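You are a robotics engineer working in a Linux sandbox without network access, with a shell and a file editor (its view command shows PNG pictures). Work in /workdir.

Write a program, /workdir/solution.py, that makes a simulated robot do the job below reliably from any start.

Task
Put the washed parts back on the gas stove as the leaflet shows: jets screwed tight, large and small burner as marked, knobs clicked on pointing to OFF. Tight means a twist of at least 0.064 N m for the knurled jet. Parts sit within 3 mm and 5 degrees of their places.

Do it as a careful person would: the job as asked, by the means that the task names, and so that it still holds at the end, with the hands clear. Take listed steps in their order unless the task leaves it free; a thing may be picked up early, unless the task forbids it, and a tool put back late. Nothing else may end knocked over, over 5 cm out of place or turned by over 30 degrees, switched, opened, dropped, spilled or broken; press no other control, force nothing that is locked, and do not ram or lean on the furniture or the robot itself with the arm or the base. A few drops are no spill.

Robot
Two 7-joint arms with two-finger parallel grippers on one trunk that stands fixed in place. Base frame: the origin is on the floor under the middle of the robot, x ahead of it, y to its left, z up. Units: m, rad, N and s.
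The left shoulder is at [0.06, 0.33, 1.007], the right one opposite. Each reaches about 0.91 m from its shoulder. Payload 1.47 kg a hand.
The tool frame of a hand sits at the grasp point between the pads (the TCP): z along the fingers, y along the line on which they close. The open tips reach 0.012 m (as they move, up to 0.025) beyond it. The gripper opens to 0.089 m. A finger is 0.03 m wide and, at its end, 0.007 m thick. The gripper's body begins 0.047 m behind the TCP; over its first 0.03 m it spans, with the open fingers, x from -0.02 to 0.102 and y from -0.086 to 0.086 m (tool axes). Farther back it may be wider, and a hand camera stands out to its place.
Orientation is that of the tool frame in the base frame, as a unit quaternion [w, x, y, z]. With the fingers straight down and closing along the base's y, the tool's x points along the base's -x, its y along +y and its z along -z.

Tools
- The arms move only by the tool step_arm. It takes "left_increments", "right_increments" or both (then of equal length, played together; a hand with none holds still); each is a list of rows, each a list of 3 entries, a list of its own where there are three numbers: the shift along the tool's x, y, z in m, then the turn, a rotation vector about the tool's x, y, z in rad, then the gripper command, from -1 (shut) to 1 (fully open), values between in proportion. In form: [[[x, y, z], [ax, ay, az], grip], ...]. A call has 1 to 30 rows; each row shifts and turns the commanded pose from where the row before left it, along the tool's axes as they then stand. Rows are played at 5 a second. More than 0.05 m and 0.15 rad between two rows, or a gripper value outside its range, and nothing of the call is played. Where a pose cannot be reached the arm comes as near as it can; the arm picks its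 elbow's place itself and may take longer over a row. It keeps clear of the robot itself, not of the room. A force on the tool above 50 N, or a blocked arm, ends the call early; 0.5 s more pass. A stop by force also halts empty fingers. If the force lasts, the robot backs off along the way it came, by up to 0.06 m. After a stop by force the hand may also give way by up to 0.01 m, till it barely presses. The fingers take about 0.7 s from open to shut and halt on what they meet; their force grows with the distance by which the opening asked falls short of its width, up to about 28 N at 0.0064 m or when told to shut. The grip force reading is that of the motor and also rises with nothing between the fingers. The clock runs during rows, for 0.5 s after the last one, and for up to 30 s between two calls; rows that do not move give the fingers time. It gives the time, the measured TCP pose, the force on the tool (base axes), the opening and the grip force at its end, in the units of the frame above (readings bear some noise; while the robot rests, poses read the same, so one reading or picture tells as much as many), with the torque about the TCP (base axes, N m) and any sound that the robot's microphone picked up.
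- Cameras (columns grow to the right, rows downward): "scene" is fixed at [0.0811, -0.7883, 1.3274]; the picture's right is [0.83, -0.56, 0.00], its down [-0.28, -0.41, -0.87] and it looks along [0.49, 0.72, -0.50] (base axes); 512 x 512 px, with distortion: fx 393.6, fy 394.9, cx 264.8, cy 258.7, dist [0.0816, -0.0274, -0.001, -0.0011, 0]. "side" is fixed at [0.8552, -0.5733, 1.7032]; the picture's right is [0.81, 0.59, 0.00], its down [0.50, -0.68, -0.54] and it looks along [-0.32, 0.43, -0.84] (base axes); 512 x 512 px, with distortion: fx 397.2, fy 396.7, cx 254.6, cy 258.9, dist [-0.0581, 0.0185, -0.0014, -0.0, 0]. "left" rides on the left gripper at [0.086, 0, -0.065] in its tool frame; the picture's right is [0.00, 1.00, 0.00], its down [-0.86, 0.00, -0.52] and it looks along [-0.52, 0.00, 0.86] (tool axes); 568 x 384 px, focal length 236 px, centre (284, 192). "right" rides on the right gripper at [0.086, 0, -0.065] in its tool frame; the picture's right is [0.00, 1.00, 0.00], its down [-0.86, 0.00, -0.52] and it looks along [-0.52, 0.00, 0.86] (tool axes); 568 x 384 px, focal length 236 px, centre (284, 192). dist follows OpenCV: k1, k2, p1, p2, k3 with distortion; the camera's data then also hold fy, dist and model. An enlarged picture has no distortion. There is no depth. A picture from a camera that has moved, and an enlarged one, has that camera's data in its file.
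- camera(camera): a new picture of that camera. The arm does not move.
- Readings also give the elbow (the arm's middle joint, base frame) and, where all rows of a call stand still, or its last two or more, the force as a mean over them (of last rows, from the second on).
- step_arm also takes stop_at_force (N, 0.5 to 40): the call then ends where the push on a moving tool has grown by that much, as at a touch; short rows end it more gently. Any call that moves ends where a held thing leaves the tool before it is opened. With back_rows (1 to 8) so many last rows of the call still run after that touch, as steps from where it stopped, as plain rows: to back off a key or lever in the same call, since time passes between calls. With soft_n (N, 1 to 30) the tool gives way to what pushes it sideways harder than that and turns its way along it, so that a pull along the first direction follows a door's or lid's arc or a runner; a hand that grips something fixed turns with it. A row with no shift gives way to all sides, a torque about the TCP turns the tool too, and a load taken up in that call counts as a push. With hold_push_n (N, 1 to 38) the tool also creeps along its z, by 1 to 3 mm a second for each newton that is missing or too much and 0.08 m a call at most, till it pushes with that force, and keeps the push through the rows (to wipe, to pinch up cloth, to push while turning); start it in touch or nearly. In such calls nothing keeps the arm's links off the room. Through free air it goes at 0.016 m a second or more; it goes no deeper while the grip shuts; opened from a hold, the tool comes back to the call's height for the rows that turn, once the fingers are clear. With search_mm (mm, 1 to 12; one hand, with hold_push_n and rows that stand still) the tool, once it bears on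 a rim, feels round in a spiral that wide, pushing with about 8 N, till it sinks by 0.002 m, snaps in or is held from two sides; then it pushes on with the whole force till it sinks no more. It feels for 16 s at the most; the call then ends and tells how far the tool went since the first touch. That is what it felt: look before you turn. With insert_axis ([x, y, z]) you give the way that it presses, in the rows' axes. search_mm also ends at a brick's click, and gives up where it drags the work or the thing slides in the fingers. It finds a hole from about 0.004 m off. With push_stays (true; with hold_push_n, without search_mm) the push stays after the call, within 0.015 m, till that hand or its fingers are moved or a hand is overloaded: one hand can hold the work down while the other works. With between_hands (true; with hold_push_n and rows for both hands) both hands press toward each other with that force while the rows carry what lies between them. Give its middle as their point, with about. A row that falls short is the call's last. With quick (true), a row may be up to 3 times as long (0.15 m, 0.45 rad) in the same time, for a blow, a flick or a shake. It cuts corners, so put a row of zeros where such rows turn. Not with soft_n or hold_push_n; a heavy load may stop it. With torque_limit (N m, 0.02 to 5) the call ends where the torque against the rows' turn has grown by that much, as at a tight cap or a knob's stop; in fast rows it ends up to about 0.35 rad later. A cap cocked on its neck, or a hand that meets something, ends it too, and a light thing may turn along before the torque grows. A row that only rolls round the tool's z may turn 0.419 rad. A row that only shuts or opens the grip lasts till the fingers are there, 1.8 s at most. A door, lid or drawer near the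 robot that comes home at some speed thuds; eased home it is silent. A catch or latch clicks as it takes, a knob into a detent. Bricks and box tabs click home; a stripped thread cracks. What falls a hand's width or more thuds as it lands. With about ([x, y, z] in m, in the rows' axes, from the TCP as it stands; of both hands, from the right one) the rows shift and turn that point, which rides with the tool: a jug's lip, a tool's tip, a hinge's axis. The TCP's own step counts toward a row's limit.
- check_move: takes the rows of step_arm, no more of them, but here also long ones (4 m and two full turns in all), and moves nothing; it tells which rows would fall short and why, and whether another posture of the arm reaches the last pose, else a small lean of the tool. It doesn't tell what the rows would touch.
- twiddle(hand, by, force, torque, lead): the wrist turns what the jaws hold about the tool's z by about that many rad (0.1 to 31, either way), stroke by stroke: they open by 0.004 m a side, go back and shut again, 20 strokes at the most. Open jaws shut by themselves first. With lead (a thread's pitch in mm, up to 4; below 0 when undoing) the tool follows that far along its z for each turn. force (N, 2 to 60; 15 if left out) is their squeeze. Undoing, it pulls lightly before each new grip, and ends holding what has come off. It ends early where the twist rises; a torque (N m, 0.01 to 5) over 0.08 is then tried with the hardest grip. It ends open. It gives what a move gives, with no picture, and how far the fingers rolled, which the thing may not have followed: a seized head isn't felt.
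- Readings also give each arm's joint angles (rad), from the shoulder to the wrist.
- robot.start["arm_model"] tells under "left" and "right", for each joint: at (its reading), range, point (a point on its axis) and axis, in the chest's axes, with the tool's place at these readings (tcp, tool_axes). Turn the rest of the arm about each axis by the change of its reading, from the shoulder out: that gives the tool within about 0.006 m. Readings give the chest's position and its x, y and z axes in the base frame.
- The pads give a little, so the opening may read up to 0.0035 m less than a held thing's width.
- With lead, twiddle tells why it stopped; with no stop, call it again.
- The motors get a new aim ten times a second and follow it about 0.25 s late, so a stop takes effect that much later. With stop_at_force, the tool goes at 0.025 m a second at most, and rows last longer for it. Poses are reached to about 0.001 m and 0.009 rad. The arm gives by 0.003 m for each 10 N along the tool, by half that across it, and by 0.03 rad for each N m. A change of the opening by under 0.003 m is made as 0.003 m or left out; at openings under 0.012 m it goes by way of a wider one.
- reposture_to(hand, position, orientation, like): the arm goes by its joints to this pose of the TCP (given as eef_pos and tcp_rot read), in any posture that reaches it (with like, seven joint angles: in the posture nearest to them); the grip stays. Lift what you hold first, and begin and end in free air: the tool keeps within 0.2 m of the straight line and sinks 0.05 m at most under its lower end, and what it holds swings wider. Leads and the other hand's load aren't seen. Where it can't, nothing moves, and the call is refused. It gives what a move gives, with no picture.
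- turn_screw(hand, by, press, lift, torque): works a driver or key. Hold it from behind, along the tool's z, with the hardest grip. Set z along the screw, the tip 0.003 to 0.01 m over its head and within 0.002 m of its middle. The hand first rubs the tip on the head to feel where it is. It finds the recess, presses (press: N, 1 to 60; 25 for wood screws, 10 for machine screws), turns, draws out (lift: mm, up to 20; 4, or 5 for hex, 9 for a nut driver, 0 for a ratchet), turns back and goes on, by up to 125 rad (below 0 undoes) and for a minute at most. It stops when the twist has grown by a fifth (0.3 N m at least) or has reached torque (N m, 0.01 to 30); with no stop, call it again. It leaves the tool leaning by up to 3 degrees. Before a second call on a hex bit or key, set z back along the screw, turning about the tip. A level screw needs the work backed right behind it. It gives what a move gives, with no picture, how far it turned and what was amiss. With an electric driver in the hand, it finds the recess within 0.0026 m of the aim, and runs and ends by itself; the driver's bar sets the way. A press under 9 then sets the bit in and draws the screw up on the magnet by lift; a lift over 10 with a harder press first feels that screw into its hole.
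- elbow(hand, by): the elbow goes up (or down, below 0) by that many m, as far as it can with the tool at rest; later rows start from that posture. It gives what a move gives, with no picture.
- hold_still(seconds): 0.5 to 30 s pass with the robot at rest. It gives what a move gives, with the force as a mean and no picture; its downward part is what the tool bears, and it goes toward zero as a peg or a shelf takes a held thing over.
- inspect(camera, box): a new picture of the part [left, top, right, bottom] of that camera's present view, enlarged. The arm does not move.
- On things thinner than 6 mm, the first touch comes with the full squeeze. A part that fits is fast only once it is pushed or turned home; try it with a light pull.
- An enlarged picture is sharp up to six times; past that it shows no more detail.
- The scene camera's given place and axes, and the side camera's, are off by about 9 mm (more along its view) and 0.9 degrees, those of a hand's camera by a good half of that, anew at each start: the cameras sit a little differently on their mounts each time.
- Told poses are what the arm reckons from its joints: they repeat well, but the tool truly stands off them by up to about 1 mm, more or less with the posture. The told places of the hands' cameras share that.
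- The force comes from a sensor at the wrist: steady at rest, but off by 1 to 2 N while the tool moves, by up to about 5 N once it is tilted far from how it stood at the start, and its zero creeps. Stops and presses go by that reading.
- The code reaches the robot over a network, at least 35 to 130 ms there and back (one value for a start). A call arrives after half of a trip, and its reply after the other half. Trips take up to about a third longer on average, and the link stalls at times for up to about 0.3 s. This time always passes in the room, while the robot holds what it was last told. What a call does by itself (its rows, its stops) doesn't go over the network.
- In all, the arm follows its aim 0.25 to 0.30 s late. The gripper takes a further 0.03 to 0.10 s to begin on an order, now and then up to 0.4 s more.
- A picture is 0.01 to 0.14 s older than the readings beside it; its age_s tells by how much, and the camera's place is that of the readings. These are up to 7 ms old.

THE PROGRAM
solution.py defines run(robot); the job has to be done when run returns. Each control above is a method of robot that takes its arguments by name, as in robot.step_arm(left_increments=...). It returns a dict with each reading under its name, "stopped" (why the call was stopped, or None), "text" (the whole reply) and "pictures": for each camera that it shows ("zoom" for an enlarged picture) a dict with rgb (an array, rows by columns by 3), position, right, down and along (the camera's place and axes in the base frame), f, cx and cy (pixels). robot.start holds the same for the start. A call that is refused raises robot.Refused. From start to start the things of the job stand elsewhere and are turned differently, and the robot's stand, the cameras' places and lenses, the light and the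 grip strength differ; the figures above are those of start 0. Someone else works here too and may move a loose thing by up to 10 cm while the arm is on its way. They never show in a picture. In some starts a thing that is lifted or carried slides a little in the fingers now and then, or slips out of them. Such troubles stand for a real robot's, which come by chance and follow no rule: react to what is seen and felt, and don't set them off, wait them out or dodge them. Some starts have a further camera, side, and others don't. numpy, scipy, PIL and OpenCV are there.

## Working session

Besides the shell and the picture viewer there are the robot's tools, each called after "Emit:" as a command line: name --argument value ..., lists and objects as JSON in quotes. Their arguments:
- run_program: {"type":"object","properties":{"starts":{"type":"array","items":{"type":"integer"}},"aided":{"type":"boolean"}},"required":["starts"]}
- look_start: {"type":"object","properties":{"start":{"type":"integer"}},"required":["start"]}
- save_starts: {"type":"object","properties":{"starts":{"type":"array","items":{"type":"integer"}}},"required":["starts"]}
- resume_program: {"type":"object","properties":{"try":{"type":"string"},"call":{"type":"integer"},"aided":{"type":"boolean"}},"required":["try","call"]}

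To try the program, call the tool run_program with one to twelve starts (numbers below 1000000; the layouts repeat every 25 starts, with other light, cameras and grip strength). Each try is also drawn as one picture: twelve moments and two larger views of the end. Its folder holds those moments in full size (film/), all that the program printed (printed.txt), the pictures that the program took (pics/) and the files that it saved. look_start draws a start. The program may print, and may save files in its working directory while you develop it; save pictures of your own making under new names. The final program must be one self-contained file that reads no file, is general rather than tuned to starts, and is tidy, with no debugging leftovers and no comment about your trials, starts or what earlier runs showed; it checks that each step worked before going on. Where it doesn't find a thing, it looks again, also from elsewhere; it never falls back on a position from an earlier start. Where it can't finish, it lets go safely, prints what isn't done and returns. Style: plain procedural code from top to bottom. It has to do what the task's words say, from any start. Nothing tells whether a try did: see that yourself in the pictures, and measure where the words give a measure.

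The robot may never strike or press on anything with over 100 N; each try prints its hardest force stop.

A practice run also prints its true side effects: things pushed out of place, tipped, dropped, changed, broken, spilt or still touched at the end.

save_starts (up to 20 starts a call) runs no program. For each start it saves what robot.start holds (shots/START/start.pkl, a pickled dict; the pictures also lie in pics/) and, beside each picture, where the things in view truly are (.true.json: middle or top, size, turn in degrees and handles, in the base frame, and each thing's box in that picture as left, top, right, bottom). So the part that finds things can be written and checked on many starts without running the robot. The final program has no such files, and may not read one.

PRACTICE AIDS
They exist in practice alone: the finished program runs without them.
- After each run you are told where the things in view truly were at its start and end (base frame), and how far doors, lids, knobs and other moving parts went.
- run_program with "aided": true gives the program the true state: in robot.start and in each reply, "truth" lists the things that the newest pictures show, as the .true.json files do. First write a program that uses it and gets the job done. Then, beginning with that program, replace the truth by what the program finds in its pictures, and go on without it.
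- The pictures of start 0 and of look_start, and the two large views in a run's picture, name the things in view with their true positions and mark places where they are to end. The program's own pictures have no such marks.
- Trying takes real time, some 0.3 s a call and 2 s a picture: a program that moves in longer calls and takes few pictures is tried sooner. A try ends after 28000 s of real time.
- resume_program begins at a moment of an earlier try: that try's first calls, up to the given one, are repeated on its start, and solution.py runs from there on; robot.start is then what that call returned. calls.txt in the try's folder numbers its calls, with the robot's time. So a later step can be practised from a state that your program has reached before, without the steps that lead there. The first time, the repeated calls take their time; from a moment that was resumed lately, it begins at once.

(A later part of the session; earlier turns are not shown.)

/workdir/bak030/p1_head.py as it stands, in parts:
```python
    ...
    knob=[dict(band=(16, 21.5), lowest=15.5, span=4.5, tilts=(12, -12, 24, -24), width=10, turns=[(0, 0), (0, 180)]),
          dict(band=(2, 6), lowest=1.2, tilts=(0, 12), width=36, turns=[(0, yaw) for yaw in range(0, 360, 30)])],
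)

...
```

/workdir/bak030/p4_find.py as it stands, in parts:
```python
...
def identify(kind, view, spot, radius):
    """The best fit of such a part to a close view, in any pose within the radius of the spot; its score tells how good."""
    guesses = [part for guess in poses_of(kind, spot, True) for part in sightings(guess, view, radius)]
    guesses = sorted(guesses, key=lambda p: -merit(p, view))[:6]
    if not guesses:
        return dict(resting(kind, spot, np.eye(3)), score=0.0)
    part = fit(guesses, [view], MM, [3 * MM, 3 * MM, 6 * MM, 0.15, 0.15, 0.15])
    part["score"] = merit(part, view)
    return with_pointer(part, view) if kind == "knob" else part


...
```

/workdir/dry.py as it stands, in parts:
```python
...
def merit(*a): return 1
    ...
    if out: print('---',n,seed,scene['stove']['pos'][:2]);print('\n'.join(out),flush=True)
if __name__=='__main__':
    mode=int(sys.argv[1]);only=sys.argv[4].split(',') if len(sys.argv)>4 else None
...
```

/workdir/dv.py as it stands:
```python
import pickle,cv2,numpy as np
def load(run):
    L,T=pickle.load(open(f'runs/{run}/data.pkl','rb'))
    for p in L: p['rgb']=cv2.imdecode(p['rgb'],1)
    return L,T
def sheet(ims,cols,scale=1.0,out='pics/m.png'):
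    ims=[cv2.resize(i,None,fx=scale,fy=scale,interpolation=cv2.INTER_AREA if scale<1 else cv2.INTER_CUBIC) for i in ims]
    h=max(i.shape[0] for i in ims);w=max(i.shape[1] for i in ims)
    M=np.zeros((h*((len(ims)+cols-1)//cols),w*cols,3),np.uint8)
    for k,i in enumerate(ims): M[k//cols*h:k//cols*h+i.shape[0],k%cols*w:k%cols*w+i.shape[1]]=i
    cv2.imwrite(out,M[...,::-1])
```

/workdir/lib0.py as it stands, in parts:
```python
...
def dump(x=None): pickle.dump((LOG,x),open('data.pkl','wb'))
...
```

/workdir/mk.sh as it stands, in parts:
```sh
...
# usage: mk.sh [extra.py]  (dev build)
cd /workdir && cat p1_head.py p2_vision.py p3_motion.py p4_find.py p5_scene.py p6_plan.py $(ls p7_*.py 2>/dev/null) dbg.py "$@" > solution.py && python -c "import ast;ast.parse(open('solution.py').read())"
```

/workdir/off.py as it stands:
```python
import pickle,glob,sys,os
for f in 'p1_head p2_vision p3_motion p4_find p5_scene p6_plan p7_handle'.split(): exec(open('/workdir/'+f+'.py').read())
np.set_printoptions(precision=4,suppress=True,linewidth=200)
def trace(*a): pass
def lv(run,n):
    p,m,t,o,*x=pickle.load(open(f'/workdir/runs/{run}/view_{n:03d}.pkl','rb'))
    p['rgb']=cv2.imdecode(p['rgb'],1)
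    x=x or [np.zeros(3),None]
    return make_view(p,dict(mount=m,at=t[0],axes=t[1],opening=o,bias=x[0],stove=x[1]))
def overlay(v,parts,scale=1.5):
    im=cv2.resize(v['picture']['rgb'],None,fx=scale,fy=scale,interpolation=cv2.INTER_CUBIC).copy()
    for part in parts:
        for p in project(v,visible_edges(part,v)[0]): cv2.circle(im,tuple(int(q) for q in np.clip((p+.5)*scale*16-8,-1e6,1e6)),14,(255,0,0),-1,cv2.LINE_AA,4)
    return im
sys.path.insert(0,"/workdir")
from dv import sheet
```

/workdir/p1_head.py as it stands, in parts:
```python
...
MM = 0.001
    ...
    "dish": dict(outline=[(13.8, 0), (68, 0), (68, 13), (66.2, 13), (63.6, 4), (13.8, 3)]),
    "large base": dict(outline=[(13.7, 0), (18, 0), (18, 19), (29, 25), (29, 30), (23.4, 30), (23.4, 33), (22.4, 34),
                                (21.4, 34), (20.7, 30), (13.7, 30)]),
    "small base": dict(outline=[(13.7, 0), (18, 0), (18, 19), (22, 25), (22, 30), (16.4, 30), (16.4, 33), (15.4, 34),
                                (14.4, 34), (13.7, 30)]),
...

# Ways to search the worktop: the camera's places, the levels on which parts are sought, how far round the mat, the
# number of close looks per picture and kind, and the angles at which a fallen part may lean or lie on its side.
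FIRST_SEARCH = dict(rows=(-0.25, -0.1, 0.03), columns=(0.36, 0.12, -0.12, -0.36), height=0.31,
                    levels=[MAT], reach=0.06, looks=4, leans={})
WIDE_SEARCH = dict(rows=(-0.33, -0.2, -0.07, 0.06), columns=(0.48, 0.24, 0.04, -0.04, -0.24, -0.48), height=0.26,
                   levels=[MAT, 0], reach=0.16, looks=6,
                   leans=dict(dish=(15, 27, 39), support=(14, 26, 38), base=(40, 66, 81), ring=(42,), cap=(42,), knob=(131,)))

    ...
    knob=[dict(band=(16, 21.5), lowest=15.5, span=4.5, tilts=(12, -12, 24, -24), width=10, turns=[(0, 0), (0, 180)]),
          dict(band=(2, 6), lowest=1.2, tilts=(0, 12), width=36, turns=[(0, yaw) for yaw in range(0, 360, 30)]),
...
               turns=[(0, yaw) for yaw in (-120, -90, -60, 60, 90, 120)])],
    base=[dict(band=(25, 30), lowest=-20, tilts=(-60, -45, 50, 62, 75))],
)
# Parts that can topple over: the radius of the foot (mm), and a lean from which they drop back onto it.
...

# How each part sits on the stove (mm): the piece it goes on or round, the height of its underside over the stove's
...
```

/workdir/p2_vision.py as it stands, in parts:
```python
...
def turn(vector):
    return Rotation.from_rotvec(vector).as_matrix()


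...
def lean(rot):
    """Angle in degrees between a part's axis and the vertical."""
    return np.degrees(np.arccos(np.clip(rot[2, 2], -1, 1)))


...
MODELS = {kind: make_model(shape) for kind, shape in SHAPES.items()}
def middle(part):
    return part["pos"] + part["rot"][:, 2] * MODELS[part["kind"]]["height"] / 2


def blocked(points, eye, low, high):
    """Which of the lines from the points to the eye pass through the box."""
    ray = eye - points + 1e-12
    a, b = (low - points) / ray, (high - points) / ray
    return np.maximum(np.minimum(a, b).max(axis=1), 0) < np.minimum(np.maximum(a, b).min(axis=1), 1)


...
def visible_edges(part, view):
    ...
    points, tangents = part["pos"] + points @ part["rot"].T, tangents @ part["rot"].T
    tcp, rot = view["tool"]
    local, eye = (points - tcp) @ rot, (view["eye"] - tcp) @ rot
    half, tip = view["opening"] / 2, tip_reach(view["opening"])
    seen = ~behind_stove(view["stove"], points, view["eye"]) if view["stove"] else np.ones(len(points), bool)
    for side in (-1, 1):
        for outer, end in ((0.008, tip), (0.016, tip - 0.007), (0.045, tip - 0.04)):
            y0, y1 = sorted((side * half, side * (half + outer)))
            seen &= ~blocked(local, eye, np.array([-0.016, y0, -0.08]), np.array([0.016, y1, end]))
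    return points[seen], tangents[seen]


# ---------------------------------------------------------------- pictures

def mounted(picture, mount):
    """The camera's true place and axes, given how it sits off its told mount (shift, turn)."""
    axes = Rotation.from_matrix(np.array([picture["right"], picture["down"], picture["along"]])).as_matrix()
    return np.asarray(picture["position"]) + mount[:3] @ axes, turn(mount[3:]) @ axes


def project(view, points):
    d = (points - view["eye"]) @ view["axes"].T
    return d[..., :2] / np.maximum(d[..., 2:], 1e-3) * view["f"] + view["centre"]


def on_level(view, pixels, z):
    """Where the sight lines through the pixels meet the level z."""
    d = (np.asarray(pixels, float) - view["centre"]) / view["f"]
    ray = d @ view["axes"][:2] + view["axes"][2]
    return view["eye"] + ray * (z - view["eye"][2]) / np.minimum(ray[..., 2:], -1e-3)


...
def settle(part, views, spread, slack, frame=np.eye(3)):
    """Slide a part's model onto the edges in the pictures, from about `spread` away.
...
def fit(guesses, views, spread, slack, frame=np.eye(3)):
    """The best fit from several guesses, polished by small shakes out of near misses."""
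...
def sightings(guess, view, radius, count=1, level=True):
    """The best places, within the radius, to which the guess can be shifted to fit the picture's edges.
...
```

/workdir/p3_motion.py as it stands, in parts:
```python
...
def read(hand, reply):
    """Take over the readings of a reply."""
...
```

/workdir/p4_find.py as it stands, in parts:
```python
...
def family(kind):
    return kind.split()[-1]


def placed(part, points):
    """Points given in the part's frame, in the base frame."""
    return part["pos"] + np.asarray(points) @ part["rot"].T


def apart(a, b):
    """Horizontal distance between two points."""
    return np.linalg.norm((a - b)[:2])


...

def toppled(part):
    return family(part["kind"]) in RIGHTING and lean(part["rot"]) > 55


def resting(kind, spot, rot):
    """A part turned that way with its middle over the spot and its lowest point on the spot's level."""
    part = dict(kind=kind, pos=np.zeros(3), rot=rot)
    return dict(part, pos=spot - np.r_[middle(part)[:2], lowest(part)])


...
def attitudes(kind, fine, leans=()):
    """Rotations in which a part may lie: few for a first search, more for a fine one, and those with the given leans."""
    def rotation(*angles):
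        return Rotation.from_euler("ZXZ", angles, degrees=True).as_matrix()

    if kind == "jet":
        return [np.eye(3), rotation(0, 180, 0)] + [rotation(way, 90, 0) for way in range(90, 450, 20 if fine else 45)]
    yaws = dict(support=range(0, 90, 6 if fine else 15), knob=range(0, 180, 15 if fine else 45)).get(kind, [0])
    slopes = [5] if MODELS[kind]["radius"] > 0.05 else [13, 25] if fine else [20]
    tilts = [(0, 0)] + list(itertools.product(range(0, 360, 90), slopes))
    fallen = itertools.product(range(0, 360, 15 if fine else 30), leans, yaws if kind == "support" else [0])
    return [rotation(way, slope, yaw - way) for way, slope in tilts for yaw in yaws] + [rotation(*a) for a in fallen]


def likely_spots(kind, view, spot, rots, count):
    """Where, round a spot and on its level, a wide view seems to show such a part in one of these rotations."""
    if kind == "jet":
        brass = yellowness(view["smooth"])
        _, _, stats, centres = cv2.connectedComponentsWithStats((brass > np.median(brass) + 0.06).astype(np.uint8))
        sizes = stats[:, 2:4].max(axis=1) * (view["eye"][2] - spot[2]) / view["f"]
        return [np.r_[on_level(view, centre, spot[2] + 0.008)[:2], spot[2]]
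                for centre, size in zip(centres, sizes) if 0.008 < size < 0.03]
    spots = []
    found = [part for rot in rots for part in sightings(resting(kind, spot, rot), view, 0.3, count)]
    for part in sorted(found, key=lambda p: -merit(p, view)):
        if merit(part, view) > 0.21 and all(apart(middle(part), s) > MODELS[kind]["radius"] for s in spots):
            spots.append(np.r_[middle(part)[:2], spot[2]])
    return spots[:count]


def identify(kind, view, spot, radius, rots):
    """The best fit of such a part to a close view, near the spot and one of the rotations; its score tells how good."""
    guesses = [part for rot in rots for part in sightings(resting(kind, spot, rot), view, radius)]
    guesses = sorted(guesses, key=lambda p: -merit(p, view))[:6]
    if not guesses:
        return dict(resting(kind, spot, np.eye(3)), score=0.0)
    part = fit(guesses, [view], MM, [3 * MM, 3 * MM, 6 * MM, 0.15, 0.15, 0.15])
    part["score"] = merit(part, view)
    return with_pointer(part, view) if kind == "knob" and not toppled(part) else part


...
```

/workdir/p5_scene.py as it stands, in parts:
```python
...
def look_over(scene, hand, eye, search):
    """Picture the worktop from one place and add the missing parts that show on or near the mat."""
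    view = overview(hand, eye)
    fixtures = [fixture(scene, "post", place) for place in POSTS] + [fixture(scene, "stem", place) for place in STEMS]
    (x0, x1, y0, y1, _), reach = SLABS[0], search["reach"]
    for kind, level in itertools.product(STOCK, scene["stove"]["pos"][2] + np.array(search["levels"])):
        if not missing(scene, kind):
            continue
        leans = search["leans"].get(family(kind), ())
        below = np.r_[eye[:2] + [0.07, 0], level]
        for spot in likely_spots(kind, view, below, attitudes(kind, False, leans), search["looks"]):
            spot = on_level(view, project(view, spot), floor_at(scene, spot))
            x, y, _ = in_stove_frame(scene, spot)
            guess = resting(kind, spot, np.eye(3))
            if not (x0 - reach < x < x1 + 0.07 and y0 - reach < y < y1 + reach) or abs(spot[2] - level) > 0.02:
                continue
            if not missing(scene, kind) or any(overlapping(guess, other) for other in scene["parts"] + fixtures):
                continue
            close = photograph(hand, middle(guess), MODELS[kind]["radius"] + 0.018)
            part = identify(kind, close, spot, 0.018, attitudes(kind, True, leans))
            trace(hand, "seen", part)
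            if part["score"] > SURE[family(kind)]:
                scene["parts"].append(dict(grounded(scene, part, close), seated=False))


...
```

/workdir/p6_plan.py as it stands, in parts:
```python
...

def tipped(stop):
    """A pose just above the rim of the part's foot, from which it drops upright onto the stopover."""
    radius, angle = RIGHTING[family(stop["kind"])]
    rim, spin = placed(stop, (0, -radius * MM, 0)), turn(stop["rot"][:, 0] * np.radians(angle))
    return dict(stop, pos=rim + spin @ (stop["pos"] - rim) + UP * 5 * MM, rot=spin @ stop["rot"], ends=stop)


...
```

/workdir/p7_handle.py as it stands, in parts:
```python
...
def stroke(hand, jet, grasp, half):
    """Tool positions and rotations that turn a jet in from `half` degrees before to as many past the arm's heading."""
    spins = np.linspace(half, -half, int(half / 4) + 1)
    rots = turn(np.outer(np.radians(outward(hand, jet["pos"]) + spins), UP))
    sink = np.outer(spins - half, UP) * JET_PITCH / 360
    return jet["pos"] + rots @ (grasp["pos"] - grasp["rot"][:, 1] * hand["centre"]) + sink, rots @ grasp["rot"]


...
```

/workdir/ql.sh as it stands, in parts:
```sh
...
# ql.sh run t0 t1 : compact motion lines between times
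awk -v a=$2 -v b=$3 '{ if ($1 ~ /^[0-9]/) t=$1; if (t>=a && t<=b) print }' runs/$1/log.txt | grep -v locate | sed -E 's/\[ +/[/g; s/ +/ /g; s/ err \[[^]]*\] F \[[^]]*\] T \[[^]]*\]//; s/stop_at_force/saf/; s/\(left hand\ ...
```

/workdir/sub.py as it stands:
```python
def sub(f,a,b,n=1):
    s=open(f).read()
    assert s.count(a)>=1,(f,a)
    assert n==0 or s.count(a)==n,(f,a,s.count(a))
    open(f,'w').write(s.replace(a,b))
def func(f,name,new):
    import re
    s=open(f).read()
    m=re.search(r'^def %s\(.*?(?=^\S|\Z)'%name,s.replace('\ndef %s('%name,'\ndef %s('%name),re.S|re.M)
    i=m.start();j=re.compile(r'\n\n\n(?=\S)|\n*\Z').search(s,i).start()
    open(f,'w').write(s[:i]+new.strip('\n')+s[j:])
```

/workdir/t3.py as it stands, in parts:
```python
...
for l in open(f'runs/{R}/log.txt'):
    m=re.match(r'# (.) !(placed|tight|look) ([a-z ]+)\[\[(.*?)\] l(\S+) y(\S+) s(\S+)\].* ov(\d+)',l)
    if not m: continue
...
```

```bash
cd /workdir; for s in 0 1 2 3 4 6 8 9 12 13 14; do echo "--- $s"; grep -E "^#" runs/032_start$s/log.txt | grep -v locate | sed -E 's/\[ +/[/g; s/ +/ /g' | awk '/DROPPED .* base/{p=1} /DROPPED (support|knob)/{p=0} p' | grep -E "base|TROUBLE" | grep -vE "dropped on|DROPPED|!mate|seen.* s0\.[012]|seen.* s0.3[0-3]" | grep -vE "plan|!near" | awk '/!down/{n++} n<1 || /TROUBLE|!look/' | sed -E 's/(large|small) base//; s/moved.*//' | cut -c1-90 | head -9; done; grep -c "would meet" runs/02[6-9]*/log.txt | grep -v ":0"
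```

```text
--- 0
# l seen [[0.7541 0.4111 0.7511] l0.5 y0 s0.71]
# l !placed [[0.7081 0.0872 0.8455] l43.5 y6 s0.10] [9.2356 4.593 34.4683] 0.1018 False ov
# r seen [[0.7548 -0.4351 0.7666] l66.3 y-24 s0.48]
# r !look [[0.7554 -0.4345 0.7663] l65.7 y-24 s0.48] ov136
# r !hover [[0.755 -0.4345 0.767 ] l67.2 y-25 s0.38] ov137
# r !hold [[0.7533 -0.4333 0.825 ] l67.2 y-114 s0.50] 
# r !hold [[0.6972 0.0831 0.833 ] l0.1 y60 s0.61] 
--- 1
# l seen [[0.7681 0.3851 0.7504] l0.4 y-0 s0.56]
# l !placed [[0.7479 0.0255 0.816 ] l0.0 y0 s0.07] [-0.1607 0.9055 5.3503] 0.0667 False ov
# r seen [[0.8185 -0.4851 0.7662] l66.2 y-60 s0.61]
# r !look [[0.8193 -0.4855 0.7658] l65.9 y-60 s0.59] ov125
# r !hover [[0.8191 -0.4855 0.7664] l66.7 y-59 s0.56] ov126
# r !hold [[0.8196 -0.4869 0.8242] l67.2 y-151 s0.57] 
# r !hold [[0.7483 0.0251 0.8356] l0.8 y-0 s0.71] 
--- 2
# l seen [[0.81 0.2919 0.7516] l0.5 y-0 s0.71]
# r seen [[0.7684 -0.549 0.75 ] l0.4 y-0 s0.70]
# l !look [[0.8102 0.2922 0.7513] l0.3 y0 s0.77] ov187
# l !hover [[0.8102 0.2922 0.7505] l0.0 y0 s0.62] ov188
# l !hold [[0.8095 0.2916 0.8079] l0.4 y-30 s0.58] 
# l !hold [[0.6694 -0.1083 0.8205] l0.1 y-30 s0.59] 
# r !look [[0.6693 -0.1094 0.8082] l0.3 y0 s0.60] ov191
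--- 3
# r seen [[0.7593 -0.5314 0.7492] l0.6 y-0 s0.74]
# r !placed [[0.7451 -0.2023 0.8029] l13.4 y-0 s0.07] [-4.2571 -0.4684 -8.0157] 0.0702 Fal
# l seen [[0.8545 0.2675 0.7564] l81.8 y90 s0.35]
# l seen [[0.7791 0.228 0.7827] l68.6 y45 s0.39]
# l TROUBLE no way was found to take hold of the 
# r seen [[0.7593 -0.5314 0.7492] l0.7 y-0 s0.74]
# r !placed [[0.746 -0.2027 0.807 ] l14.5 y0 s0.08] [-3.346 -0.8614 -3.9123] 0.0787 False 
# l seen [[0.8551 0.228 0.7528] l81.6 y90 s0.35]
# l seen [[0.8548 0.2546 0.7545] l81.6 y90 s0.35]
--- 4
# l seen [[0.7879 0.3459 0.7502] l0.4 y0 s0.68]
# r seen [[0.7973 -0.5106 0.7499] l0.6 y0 s0.77]
# l !look [[0.7881 0.3452 0.7504] l0.1 y-0 s0.79] ov212
# l !hover [[0.7882 0.3451 0.75 ] l0.0 y-0 s0.58] ov213
# l !hold [[0.7879 0.3453 0.8072] l0.4 y30 s0.52] 
# l !hold [[0.7001 -0.1503 0.8338] l0.2 y-30 s0.60] 
--- 6
# l seen [[0.697 0.3651 0.7513] l0.4 y-0 s0.65]
# l !placed [[0.6559 0.0266 0.8172] l12.5 y0 s0.08] [-0.2514 0.3167 5.7109] 0.0794 False o
# r seen [[0.739 -0.6324 0.7625] l67.4 y0 s0.39]
# r !look [[0.728 -0.6384 0.7735] l68.2 y9 s0.06] ov137
# r TROUBLE the  is not where it was
# l seen [[0.6968 0.3653 0.7513] l0.4 y-0 s0.64]
# l !placed [[0.6557 0.0267 0.8168] l12.8 y0 s0.08] [-0.4343 0.4346 5.2869] 0.0813 False o
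# r seen [[0.7968 -0.634 0.7569] l67.3 y0 s0.39]
# r seen [[0.746 -0.4821 0.7667] l66.4 y-58 s0.54]
--- 8
# l seen [[0.8361 0.3663 0.7512] l0.6 y-0 s0.62]
# l !placed [[0.7491 0.0337 0.8148] l0.0 y-0 s0.07] [-0.1881 0.8991 4.0979] 0.0684 False o
# r seen [[0.816 -0.4732 0.766 ] l66.2 y-67 s0.53]
# r !look [[0.8161 -0.4732 0.7659] l65.7 y-67 s0.53] ov143
# r !hover [[0.816 -0.4734 0.7663] l66.3 y-67 s0.49] ov144
# r !hold [[0.8164 -0.4727 0.8246] l67.3 y-157 s0.48] 
# r !hold [[0.7503 0.0334 0.8354] l0.5 y0 s0.51] 
--- 9
# r seen [[0.4209 -0.15 0.754 ] l3.0 y-0 s0.34]
# r seen [[0.7441 -0.4568 0.7497] l0.5 y0 s0.77]
# r !placed [[0.6455 -0.1039 0.8034] l12.3 y-0 s0.08] [-2.8661 -0.6788 -7.3175] 0.0844 Fal
# l seen [[0.7066 0.5782 0.752 ] l68.1 y90 s0.34]
# r seen [[0.3746 -0.3558 0.7713] l80.8 y-90 s0.35]
# r seen [[0.3109 -0.4883 0.7765] l84.1 y0 s0.36]
# r seen [[0.3823 -0.3828 0.7579] l82.7 y-90 s0.37]
# r seen [[0.3819 -0.4433 0.7557] l82.7 y-90 s0.40]
# r !look [[0.3527 -0.4589 0.7515] l26.7 y0 s0.05] ov223
--- 12
# l seen [[0.6946 0.3695 0.7508] l0.6 y-0 s0.69]
# l !placed [[0.6574 0.0371 0.8438] l36.7 y3 s0.08] [8.7392 5.5365 32.7159] 0.0774 False o
# r seen [[0.7497 -0.4761 0.7795] l81.0 y90 s0.37]
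# r seen [[0.7346 -0.4939 0.7656] l66.4 y-63 s0.55]
# r !look [[0.735 -0.4936 0.7666] l66.3 y-63 s0.47] ov220
# r !hover [[0.7348 -0.4936 0.767 ] l67.0 y-63 s0.48] ov221
# r !hold [[0.7349 -0.4935 0.8236] l67.3 y-155 s0.56] 
# r !hold [[0.6436 0.031 0.8317] l4.3 y15 s0.69] 
# r !hold [[0.6476 0.0321 0.834 ] l0.2 y15 s0.66] 
--- 13
# l seen [[0.5944 0.3429 0.7517] l0.4 y-0 s0.67]
# l !placed [[0.7581 -0.0202 0.805 ] l0.0 y0 s0.09] [-1.1659 0.2617 -5.9513] 0.0852 True o
# r seen [[0.8014 -0.5478 0.7651] l66.2 y-88 s0.56]
# r !look [[0.8022 -0.548 0.765 ] l65.3 y-89 s0.59] ov143
# r !hover [[0.8013 -0.5476 0.7664] l66.1 y-89 s0.48] ov144
# r !hold [[0.8015 -0.5468 0.8223] l66.3 y-178 s0.57] 
# r !hold [[0.65 0.0102 0.8261] l20.2 y91 s0.72] 
# r !look [[0.6468 0.0092 0.807 ] l0.2 y-0 s0.82] ov147
--- 14
```

```bash
cd /workdir; for s in 0 13 9 2; do echo "--- $s"; grep -E "^#" runs/032_start$s/log.txt | grep -v locate | sed -E 's/\[ +/[/g; s/ +/ /g' | awk '/DROPPED knob/{p=1} p' | grep -vE "dropped on|DROPPED|seen.* s0\.[012]|seen (large|small|dish|support|jet)" | cut -c1-120 | head -12; done
```

```text
--- 0
# r seen knob[[0.4664 -0.1454 0.7494] l3.8 y-28 s0.59]
# l !placed knob[[0.5412 0.0222 0.8128] l0.0 y90 s0.04] [-31.7646 -14.3309 1.7307] 0.0362 False ov259
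# r seen knob[[0.754 0.0901 0.8157] l125.5 y-50 s0.45]
# r TROUBLE no way was found to take hold of the knob
# r seen knob[[0.4664 -0.1453 0.7493] l4.2 y-28 s0.59]
# l TROUBLE no way was found to take hold of the knob
--- 13
# r seen knob[[0.7486 -0.3628 0.7662] l20.7 y-45 s0.31]
# r seen knob[[0.7479 -0.3625 0.767 ] l27.5 y141 s0.30]
# r seen knob[[0.5262 -0.2171 0.748 ] l1.2 y137 s0.76]
# l !placed knob[[0.6162 -0.0765 0.8299] l0.0 y-91 s0.03] [-16.4721 -12.0396 18.9479] 0.025 False ov253
# l seen knob[[0.8668 -0.0314 0.7697] l128.8 y-139 s0.59]
# l TROUBLE no way was found to take hold of the knob
# r seen knob[[0.526 -0.2174 0.7478] l1.2 y137 s0.76]
# r seen knob[[0.7476 -0.3633 0.7692] l28.3 y142 s0.30]
# l !placed knob[[0.6147 -0.0708 0.8258] l9.5 y-92 s0.03] [-17.9385 -6.3482 14.7808] 0.03 False ov320
# l seen knob[[0.8328 -0.0044 0.8125] l127.3 y-136 s0.46]
# l TROUBLE no way was found to take hold of the knob
--- 9
# r seen knob[[0.4098 -0.0195 0.7491] l0.6 y130 s0.59]
# r !placed knob[[0.4917 -0.0467 0.8135] l0.0 y-90 s0.03] [-30.984 10.0417 2.7257] 0.0272 False ov366
# l seen knob[[0.6923 -0.0971 0.8383] l126.4 y-135 s0.44]
# l TROUBLE no way was found to take hold of the knob
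# l seen knob[[0.4087 -0.0204 0.748 ] l0.9 y130 s0.62]
# r TROUBLE no way was found to take hold of the knob
--- 2
# l seen knob[[0.5168 0.0446 0.7499] l1.3 y-46 s0.62]
# r !placed knob[[0.6007 -0.145 0.8188] l0.0 y90 s0.03] [-23.3723 10.2262 7.674 ] 0.0288 False ov240
# r seen knob[[0.5035 -0.7363 0.7533] l115.9 y-180 s0.43]
# r plan cost 0.7 gap 8 pick h90 t-11 end h-45 t50 -> knob[[0.6449 0.0055 0.8278] l55.0 y45 s-1.00] 4.3436 2
# r !look knob[[0.491 -0.7322 0.7577] l116.4 y-179 s0.34] ov261
# r TROUBLE the knob is not where it was
# l seen knob[[0.5168 0.0446 0.7501] l1.2 y-46 s0.63]
# r !placed knob[[0.6067 -0.1442 0.8228] l11.2 y91 s0.04] [-17.3935 10.9677 11.6913] 0.0385 False ov304
# r seen knob[[0.7452 -0.4443 0.774 ] l22.5 y-138 s0.30]
# l seen knob[[0.8401 0.198 0.7492] l126.7 y-135 s0.49]
# r plan cost 0.3 gap 8 pick h-46 t1 end h0 t0 -> knob[[0.6241 -0.1552 0.8111] l0.0 y0 s-1.00] 6.1214 2
# r !look knob[[0.5164 0.0449 0.7498] l0.2 y-47 s0.72] ov371
```

```bash
cd /workdir; cat > cases.py <<'E'
from off import *
import re
CASES=[(0,'large base',(0.7545,-0.43,0.773)),(1,'large base',(0.808,-0.492,0.773)),(6,'large base',(0.738,-0.491,0.773)),(8,'large base',(0.805,-0.479,0.773)),(9,'small base',(0.701,0.423,0.77)),(11,'large base',(0.735,-0.493,0.773)),(12,'large base',(0.725,-0.499,0.773)),(13,'large base',(0.789,-0.548,0.773)),
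(0,'support',(0.71,0.24,0.813)),(1,'support',(0.861,0.169,0.806)),(3,'support',(0.76,-0.357,0.813)),(6,'support',(0.624,0.181,0.814)),(8,'support',(0.759,0.19,0.813))]
def index(s):
    out=[]
    for f in sorted(glob.glob(f'runs/032_start{s}/view_*.pkl')):
        p=pickle.load(open(f,'rb'))[0];out.append((int(f[-7:-4]),np.array([p['right'],p['down'],p['along']]),np.array(p['position']),p['f'],np.array([p['cx'],p['cy']])))
    return out
if __name__=='__main__':
  R=[]
  for s,kind,c in CASES:
    log=open(f'runs/032_start{s}/log.txt').read()
    i=log.index('DROPPED '+kind);lo=int(re.findall(r' ov(\d+)',log[:i])[-1])+1
    m=re.search(r'!hold '+kind+r'.* ov(\d+)',log[i:]);hi=int(m.group(1)) if m and kind!='support' else 9999
    wide=[];close=[]
    for n,A,e,f,cc in index(s):
        if not lo<=n<hi: continue
        d=A@(np.array(c)-e);u=d[:2]/d[2]*f+cc;r=MODELS[kind]['radius']*f/d[2]
        if d[2]>0.2 and abs(u[0]-284)<284-r*0.8 and abs(u[1]-192)<192-r*0.8: (wide if f<480 else close).append((n,int(f)))
    print(s,kind,wide[:6],close[:6]);R.append((s,kind,c,wide,close))
  pickle.dump(R,open('cases.pkl','wb'))
E
python cases.py
```

```text
0 large base [(96, 479), (134, 476)] [(97, 660), (100, 480), (101, 1410), (135, 1240)]
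1 large base [(91, 474), (94, 474), (123, 473)] [(92, 651), (95, 1410), (124, 1218)]
6 large base [(98, 462), (103, 463), (134, 460), (148, 462), (152, 464), (185, 462)] [(99, 633), (102, 1410), (104, 1410), (105, 1410), (149, 637), (151, 1410)]
8 large base [(98, 478), (103, 478), (139, 476)] [(99, 656), (100, 1410), (104, 1415), (142, 1224)]
9 small base [(157, 479), (166, 479), (204, 476), (256, 479), (312, 258), (313, 255)] [(165, 1410), (211, 480), (251, 595), (254, 481), (293, 595), (298, 481)]
11 large base [(213, 476), (241, 476), (263, 476)] [(210, 1252), (211, 1415), (212, 1410), (257, 1252), (260, 1410), (262, 1415)]
12 large base [(160, 476), (168, 479), (214, 478)] [(162, 1410), (163, 1410), (165, 1410), (169, 1415), (170, 1415), (215, 1252)]
13 large base [(95, 476), (103, 478), (141, 476)] [(98, 1410), (99, 1410), (100, 1415), (106, 1415), (142, 1229)]
0 support [(153, 474), (186, 473), (252, 474), (298, 473), (355, 473)] [(154, 624), (161, 592), (187, 569), (248, 592), (253, 629), (299, 569)]
1 support [(143, 466), (147, 466), (174, 468), (184, 468), (188, 468), (213, 466)] [(175, 592), (214, 595), (320, 592)]
3 support [(249, 476), (283, 475), (328, 478), (396, 476), (409, 476), (480, 476)] [(250, 629), (284, 573), (329, 635), (397, 577), (410, 632), (481, 575)]
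6 support [(275, 450), (279, 264), (281, 448), (349, 450)] [(276, 588), (282, 552), (344, 612), (350, 595)]
8 support [(159, 463), (167, 462), (192, 462), (256, 462), (261, 460), (294, 462)] [(160, 606), (193, 553), (262, 611), (295, 553), (307, 612)]
```

```bash
cd /workdir; python - <<'E'
from sub import *
sub('p1_head.py','''turns=[(0, yaw) for yaw in range(0, 360, 30)]),
          dict(band=(1, 6), lowest=-20, tilts=(105, 120, 135), width=36,
               turns=[(0, yaw) for yaw in (-120, -90, -60, 60, 90, 120)])],
''','''turns=[(0, yaw) for yaw in range(0, 360, 30)])],
''')
sub('p1_head.py','''# Parts that can topple over: the radius of the foot (mm), and a lean from which they drop back onto it.
RIGHTING = dict(base=(18, 20), knob=(18, 55))
''','''BASE_FOOT, BASE_RIGHTING = 18 * MM, 20  # a burner base's foot radius, and a lean from which it drops back onto the foot
''')
sub('p1_head.py',', ring=(42,), cap=(42,), knob=(131,)))',', ring=(42,), cap=(42,)))')
sub('p4_find.py','return family(part["kind"]) in RIGHTING and lean','return family(part["kind"]) == "base" and lean')
sub('p4_find.py','if kind == "knob" and not toppled(part) else part','if kind == "knob" else part')
sub('p4_find.py','''leans, yaws if kind == "support" else [0])''','''leans, yaws)''')
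func('p6_plan.py','tipped','''
def tipped(stop):
    """A pose on the rim of a burner base's foot, from which it drops upright onto the stopover."""
    rim, spin = placed(stop, (0, -BASE_FOOT, 0)), turn(stop["rot"][:, 0] * np.radians(BASE_RIGHTING))
    return dict(stop, pos=rim + spin @ (stop["pos"] - rim), rot=spin @ stop["rot"], ends=stop)
''')
E
cat > t11.py <<'E'
from off import *
import time,sys
if len(sys.argv)>2: exec(open(sys.argv[2]).read())
R=pickle.load(open('cases.pkl','rb'));ims=[]
for s,kind,c,wide,close in R:
    if family(kind)!=sys.argv[1]: continue
    run='032_start%d'%s;leans=WIDE_SEARCH['leans'][family(kind)];c=np.array(c);out=[]
    for n,f in wide[:4]:
        if f<400: continue
        v=lv(run,n);t=time.time()
        if v['eye'][2]>1.09: continue
        sp=likely_spots(kind,v,np.r_[v['eye'][:2]+[0.07,0],0.75],attitudes(kind,False,leans),12)
        d=[apart(p,c) for p in sp];out.append('w%d:%s/%d'%(n,'#%d %.0fmm'%(np.argmin(d),min(d)*1e3) if d else '-',len(d)))
    for n,f in close[:4]:
        v=lv(run,n);t=time.time()
        p=identify(kind,v,np.r_[c[:2]+[0.004,-0.003],0.75],0.018,attitudes(kind,True,leans))
        out.append('c%d: l%.0f e%.0f s%.2f'%(n,lean(p['rot']),np.linalg.norm(middle(p)-c)*1e3,p['score']));ims.append(overlay(v,[p],1))
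    print(s,kind,' | '.join(out),'%.1fs'%(time.time()-t),flush=True)
sheet(ims[::2][:12],4,0.55,'pics/m_%s.png'%sys.argv[1])
E
export OMP_NUM_THREADS=1; python t11.py base > a.txt & python t11.py support > b.txt; wait; cat a.txt b.txt
```

```text
0 large base w134:#0 21mm/5 | c97: l68 e22 s0.27 | c100: l77 e19 s0.20 | c101: l66 e19 s0.44 | c135: l66 e20 s0.48 0.6s
1 large base w123:#0 6mm/9 | c92: l66 e3 s0.59 | c95: l66 e3 s0.57 | c124: l66 e3 s0.61 0.6s
6 large base w134:#5 18mm/11 | c99: l66 e5 s0.54 | c102: l66 e5 s0.52 | c104: l66 e5 s0.53 | c105: l66 e5 s0.53 0.6s
8 large base w139:#2 5mm/7 | c99: l66 e4 s0.51 | c100: l66 e4 s0.54 | c104: l66 e4 s0.51 | c142: l66 e3 s0.53 0.5s
9 small base w204:#10 39mm/12 | c165: l81 e3 s0.48 | c211: l85 e2 s0.39 | c251: l81 e6 s0.44 | c254: l81 e2 s0.32 0.7s
11 large base w241:#0 3mm/8 | c210: l66 e2 s0.53 | c211: l66 e2 s0.54 | c212: l66 e2 s0.54 | c257: l66 e2 s0.52 0.6s
12 large base w214:#4 8mm/8 | c162: l66 e5 s0.55 | c163: l66 e5 s0.54 | c165: l66 e5 s0.56 | c169: l66 e4 s0.51 0.4s
13 large base w141:#0 4mm/11 | c98: l66 e3 s0.54 | c99: l66 e3 s0.53 | c100: l66 e3 s0.54 | c106: l66 e3 s0.56 0.5s
0 support w186:#0 10mm/2 | w298:#0 2mm/2 | c154: l28 e8 s0.45 | c161: l27 e7 s0.36 | c187: l26 e9 s0.37 | c248: l27 e1 s0.56 8.7s
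1 support w174:#0 2mm/1 | c175: l28 e2 s0.43 | c214: l28 e2 s0.43 | c320: l28 e2 s0.43 5.0s
3 support w283:#0 6mm/2 | w396:#0 1mm/2 | c250: l28 e7 s0.41 | c284: l30 e6 s0.47 | c329: l28 e1 s0.44 | c397: l28 e1 s0.49 7.5s
6 support w281:#0 17mm/1 | c276: l29 e16 s0.33 | c282: l29 e16 s0.26 | c344: l26 e4 s0.25 | c350: l28 e1 s0.48 10.9s
8 support w192:#0 9mm/2 | c160: l30 e8 s0.49 | c193: l30 e9 s0.52 | c262: l27 e2 s0.52 | c295: l27 e1 s0.53 7.8s
```

View /workdir/pics/m_support.png

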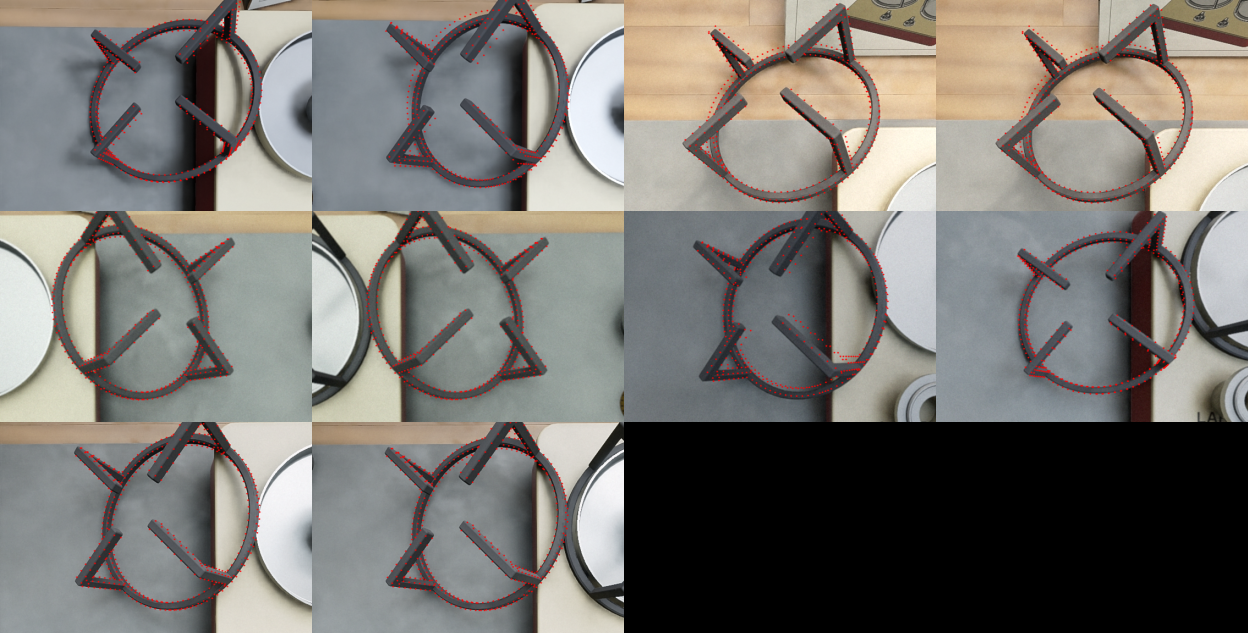

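```bash
cd /workdir; cat > va.py <<'E'
def identify(kind, view, spot, radius, rots):
    guesses = [part for rot in rots for part in sightings(resting(kind, spot, rot), view, radius)]
    guesses = sorted(guesses, key=lambda p: -merit(p, view))[:6]
    if not guesses:
        return dict(resting(kind, spot, np.eye(3)), score=0.0)
    slack=[3 * MM, 3 * MM, 6 * MM, 0.15, 0.15, 0.15]
    if MODELS[kind]['radius']>0.05: guesses=guesses+[settle(g,[view],3.5*MM,[10*MM]*3+[0.2]*3) for g in guesses]
    part = fit(guesses, [view], MM, slack)
    part["score"] = merit(part, view)
    return part
E
cat > vb.py <<'E'
_ve=visible_edges
def visible_edges(part,view):
    p,t=_ve(part,view)
    if not toppled(part) or len(p)<20: return p,t
    a=project(view,p+1e-4*t)-project(view,p)
    bins=np.rint(np.arctan2(a[:,0],-a[:,1])*6/np.pi).astype(int)%6
    n=np.bincount(bins,minlength=6)
    keep=np.zeros(len(p),bool)
    for k in range(6):
        i=np.nonzero(bins==k)[0]
        keep[i[::1+len(i)//30]]=True
    return p[keep],t[keep]
E
export OMP_NUM_THREADS=1; python t11.py base vb.py > a.txt & python t11.py support va.py > b.txt; wait; cat a.txt b.txt
```

```text
0 large base w134:#0 21mm/5 | c97: l68 e22 s0.27 | c100: l77 e19 s0.20 | c101: l66 e19 s0.44 | c135: l66 e20 s0.48 0.5s
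1 large base w123:#0 6mm/9 | c92: l66 e3 s0.59 | c95: l66 e3 s0.57 | c124: l66 e3 s0.61 0.6s
6 large base w134:#5 18mm/11 | c99: l66 e5 s0.54 | c102: l66 e5 s0.52 | c104: l66 e5 s0.53 | c105: l66 e5 s0.53 0.6s
8 large base w139:#2 5mm/7 | c99: l66 e4 s0.51 | c100: l66 e4 s0.54 | c104: l66 e4 s0.51 | c142: l66 e3 s0.53 0.4s
9 small base w204:#10 39mm/12 | c165: l81 e3 s0.48 | c211: l85 e2 s0.39 | c251: l81 e6 s0.44 | c254: l81 e2 s0.32 0.7s
11 large base w241:#0 3mm/8 | c210: l66 e2 s0.53 | c211: l66 e2 s0.54 | c212: l66 e2 s0.54 | c257: l66 e2 s0.52 0.6s
12 large base w214:#4 8mm/8 | c162: l66 e5 s0.55 | c163: l66 e5 s0.54 | c165: l66 e5 s0.56 | c169: l66 e4 s0.51 0.5s
13 large base w141:#0 4mm/11 | c98: l66 e3 s0.54 | c99: l66 e3 s0.53 | c100: l66 e3 s0.54 | c106: l66 e3 s0.56 0.5s
0 support w186:#0 10mm/2 | w298:#0 2mm/2 | c154: l29 e7 s0.51 | c161: l30 e8 s0.56 | c187: l30 e7 s0.52 | c248: l27 e1 s0.56 10.7s
1 support w174:#0 2mm/1 | c175: l31 e1 s0.51 | c214: l31 e1 s0.51 | c320: l31 e1 s0.52 6.7s
3 support w283:#0 6mm/2 | w396:#0 1mm/2 | c250: l30 e6 s0.46 | c284: l30 e6 s0.47 | c329: l28 e1 s0.44 | c397: l28 e1 s0.49 7.4s
6 support w281:#0 17mm/1 | c276: l32 e12 s0.46 | c282: l32 e12 s0.39 | c344: l28 e2 s0.44 | c350: l28 e1 s0.48 11.4s
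8 support w192:#0 9mm/2 | c160: l30 e8 s0.49 | c193: l30 e9 s0.52 | c262: l27 e2 s0.52 | c295: l27 e1 s0.53 7.6s
```

```bash
cd /workdir; echo "import off;off.visible_edges=visible_edges" >> vb.py; cat > t12.py <<'E'
# false-positive scores of lying bases over close views of the wide search
from off import *
import sys,re
if len(sys.argv)>1: exec(open(sys.argv[1]).read())
out=[]
for s,kind,rng_ in ((9,'small base',range(196,232)),(3,'small base',range(120,150)),(6,'large base',range(134,138)),(11,'large base',range(241,244))):
    for n in rng_:
        v=lv('032_start%d'%s,n)
        if v['f']<900 or v['eye'][2]>1.09: continue
        c=on_level(v,v['centre'],0.767);c[2]=0.75
        p=identify(kind,v,c,0.018,attitudes(kind,True,(40,66,81)))
        if lean(p['rot'])>50: out.append((round(float(p['score']),2),s,n))
print(sorted(out)[::-1][:10])
E
export OMP_NUM_THREADS=1; python t11.py base vb.py > a.txt & (python t12.py; python t12.py vb.py) > b.txt; wait; cat a.txt b.txt
```

```text
0 large base w134:#0 20mm/1 | c97: l83 e18 s0.20 | c100: l67 e20 s0.29 | c101: l67 e17 s0.14 | c135: l66 e20 s0.49 0.4s
1 large base w123:#0 23mm/1 | c92: l66 e3 s0.57 | c95: l66 e3 s0.57 | c124: l66 e3 s0.60 0.4s
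6 large base w134:#0 29mm/2 | c99: l66 e5 s0.54 | c102: l66 e5 s0.53 | c104: l66 e5 s0.54 | c105: l66 e5 s0.51 0.4s
8 large base w139:#0 25mm/1 | c99: l66 e4 s0.51 | c100: l66 e4 s0.55 | c104: l66 e4 s0.53 | c142: l66 e3 s0.55 0.4s
9 small base w204:#0 168mm/1 | c165: l81 e3 s0.49 | c211: l81 e2 s0.31 | c251: l81 e6 s0.43 | c254: l81 e2 s0.33 0.4s
11 large base w241:#0 2mm/2 | c210: l66 e2 s0.53 | c211: l66 e2 s0.55 | c212: l66 e2 s0.54 | c257: l66 e2 s0.55 0.4s
12 large base w214:#0 29mm/1 | c162: l66 e5 s0.57 | c163: l66 e5 s0.57 | c165: l66 e5 s0.59 | c169: l66 e4 s0.52 0.4s
13 large base w141:#0 3mm/2 | c98: l66 e3 s0.56 | c99: l66 e3 s0.57 | c100: l66 e3 s0.55 | c106: l66 e3 s0.58 0.4s
[(0.47, 9, 218), (0.36, 9, 220), (0.21, 9, 209), (0.17, 9, 222), (0.13, 6, 135)]
[(0.37, 9, 209), (0.29, 9, 220), (0.25, 9, 218), (0.12, 6, 135)]
```

```bash
cd /workdir; python - <<'E'
from sub import *
sub('p4_find.py','range(0, 360, 15 if fine else 30), leans, yaws)','range(0, 360, 30 if kind == "support" and not fine else 10 if len(yaws) == 1 else 15), leans, yaws)')
E
export OMP_NUM_THREADS=1; python t11.py base vb.py | cut -c1-60 > a.txt & python t11.py base | cut -c1-60 > b.txt; wait; paste a.txt b.txt
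```

```text
0 large base w134:#0 20mm/2 | c97: l82 e18 s0.21 | c100: l67	0 large base w134:#0 21mm/8 | c97: l67 e22 s0.28 | c100: l67
1 large base w123:#0 1mm/3 | c92: l66 e3 s0.62 | c95: l66 e3	1 large base w123:#0 1mm/12 | c92: l66 e3 s0.59 | c95: l66 e
6 large base w134:#0 5mm/2 | c99: l66 e5 s0.56 | c102: l66 e	6 large base w134:#0 5mm/12 | c99: l66 e5 s0.54 | c102: l66 
8 large base w139:#0 2mm/3 | c99: l66 e4 s0.52 | c100: l66 e	8 large base w139:#0 2mm/11 | c99: l66 e4 s0.52 | c100: l66 
9 small base w204:#2 6mm/3 | c165: l81 e3 s0.51 | c211: l81 	9 small base w204:#6 0mm/12 | c165: l81 e3 s0.48 | c211: l81
11 large base w241:#0 2mm/3 | c210: l66 e2 s0.53 | c211: l66	11 large base w241:#0 3mm/12 | c210: l66 e2 s0.52 | c211: l6
12 large base w214:#0 4mm/2 | c162: l66 e5 s0.57 | c163: l66	12 large base w214:#0 4mm/9 | c162: l66 e5 s0.55 | c163: l66
13 large base w141:#0 3mm/3 | c98: l66 e3 s0.57 | c99: l66 e	13 large base w141:#0 4mm/12 | c98: l66 e3 s0.54 | c99: l66 
```

```bash
cd /workdir; python - <<'E'
from sub import *
sub('p4_find.py','''    fallen = itertools.product(range(0, 360, 30 if kind == "support" and not fine else 10 if len(yaws) == 1 else 15), leans, yaws)
''','''    fallen = itertools.product(range(0, 360, 10 if kind != "support" else 15 if fine else 30), leans, yaws)
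''')
sub('p4_find.py','''def toppled(part):
    return family(part["kind"]) == "base" and lean(part["rot"]) > 55


''','')
sub('p2_vision.py','''def blocked(points''','''def toppled(part):
    return part["kind"].endswith("base") and lean(part["rot"]) > 55


def blocked(points''')
sub('p2_vision.py','''np.array([0.016, y1, end]))
    return points[seen], tangents[seen]
''','''np.array([0.016, y1, end]))
    return evened(view, points[seen], tangents[seen]) if toppled(part) else (points[seen], tangents[seen])


def evened(view, points, tangents):
    """Edge points thinned out where many run the same way, so that no straight line passes for a part's rims."""
    along = project(view, points + 1e-4 * tangents) - project(view, points)
    ways = np.rint(np.arctan2(along[:, 0], -along[:, 1]) * 6 / np.pi) % 6
    groups = [np.flatnonzero(ways == way) for way in range(6)]
    keep = np.concatenate([group[::1 + len(group) // 30] for group in groups])
    return points[keep], tangents[keep]
''')
sub('p4_find.py','''    part = fit(guesses, [view], MM, [3 * MM, 3 * MM, 6 * MM, 0.15, 0.15, 0.15])
''','''    if MODELS[kind]["radius"] > 0.05:
        guesses += [settle(guess, [view], 3.5 * MM, [10 * MM] * 3 + [0.2] * 3) for guess in guesses]
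    part = fit(guesses, [view], MM, [3 * MM, 3 * MM, 6 * MM, 0.15, 0.15, 0.15])
''')
sub('p1_head.py','''# Ways to search the worktop: the camera's places, the levels on which parts are sought, how far round the mat, the
# number of close looks per picture and kind, and the angles at which a fallen part may lean or lie on its side.''','''# Ways to search the worktop: the camera's places, the levels on which parts are sought, how far round the mat,
# and the angles at which a fallen part may lean on something or lie on its side.''')
sub('p1_head.py',' looks=4,','');sub('p1_head.py',' looks=6,','')
sub('p4_find.py','def likely_spots(kind, view, spot, rots, count):','def likely_spots(kind, view, spot, rots, count=4):')
sub('p5_scene.py','''        below = np.r_[eye[:2] + [0.07, 0], level]
        for spot in likely_spots(kind, view, below, attitudes(kind, False, leans), search["looks"]):''','''        for spot in likely_spots(kind, view, np.r_[eye[:2] + [0.07, 0], level], attitudes(kind, False, leans)):''')
import re,glob,numpy as np
rows=[]
for f in glob.glob('runs/02[6-9]*/log.txt')+glob.glob('runs/03*/log.txt'):
    best=(9,)
    for l in open(f):
        m=re.match(r'\s+([\d.]+) ([lr]) n\d+ at \[([^\]]*)\] h(\S+) t(\S+)',l)
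        if not m: continue
        p=np.array(m[3].split(),float);h,t=np.radians([float(m[4]),float(m[5])]);s=1 if m[2]=='l' else -1
        fl=p-0.2467*np.array([np.sin(t)*np.cos(h),np.sin(t)*np.sin(h),-np.cos(t)])
        d=np.hypot(fl[0]-0.06,fl[1]+s*0.33)
        best=min(best,(round(d,3),round(fl[0],3),round(fl[1]*s,3),m[1],'meet' in l))
    rows.append((*best,f[5:-8]))
for r in sorted(rows)[:9]: print(*r)
E
grep -h "would meet" runs/0[23]*/log.txt | grep -o "would meet [a-z ]*" | sort | uniq -c; grep -l "would meet" runs/0[23]*/log.txt
```

```text
0.139 0.193 -0.289 1336.9 False 026_start19
0.17 0.093 -0.163 725.9 True 032_start11
0.201 0.224 -0.214 1388.4 False 029_start36
0.205 0.151 -0.146 608.0 False 032_start12
0.221 0.271 -0.265 1007.5 False 028_start28
0.245 0.279 -0.219 1396.5 False 028_start31
0.264 0.26 -0.158 525.5 False 029_start38
0.278 0.302 -0.193 161.9 False 026_start22
0.287 0.281 -0.147 753.9 False 032_start1
     10 would meet the other arm
runs/032_start11/log.txt
```

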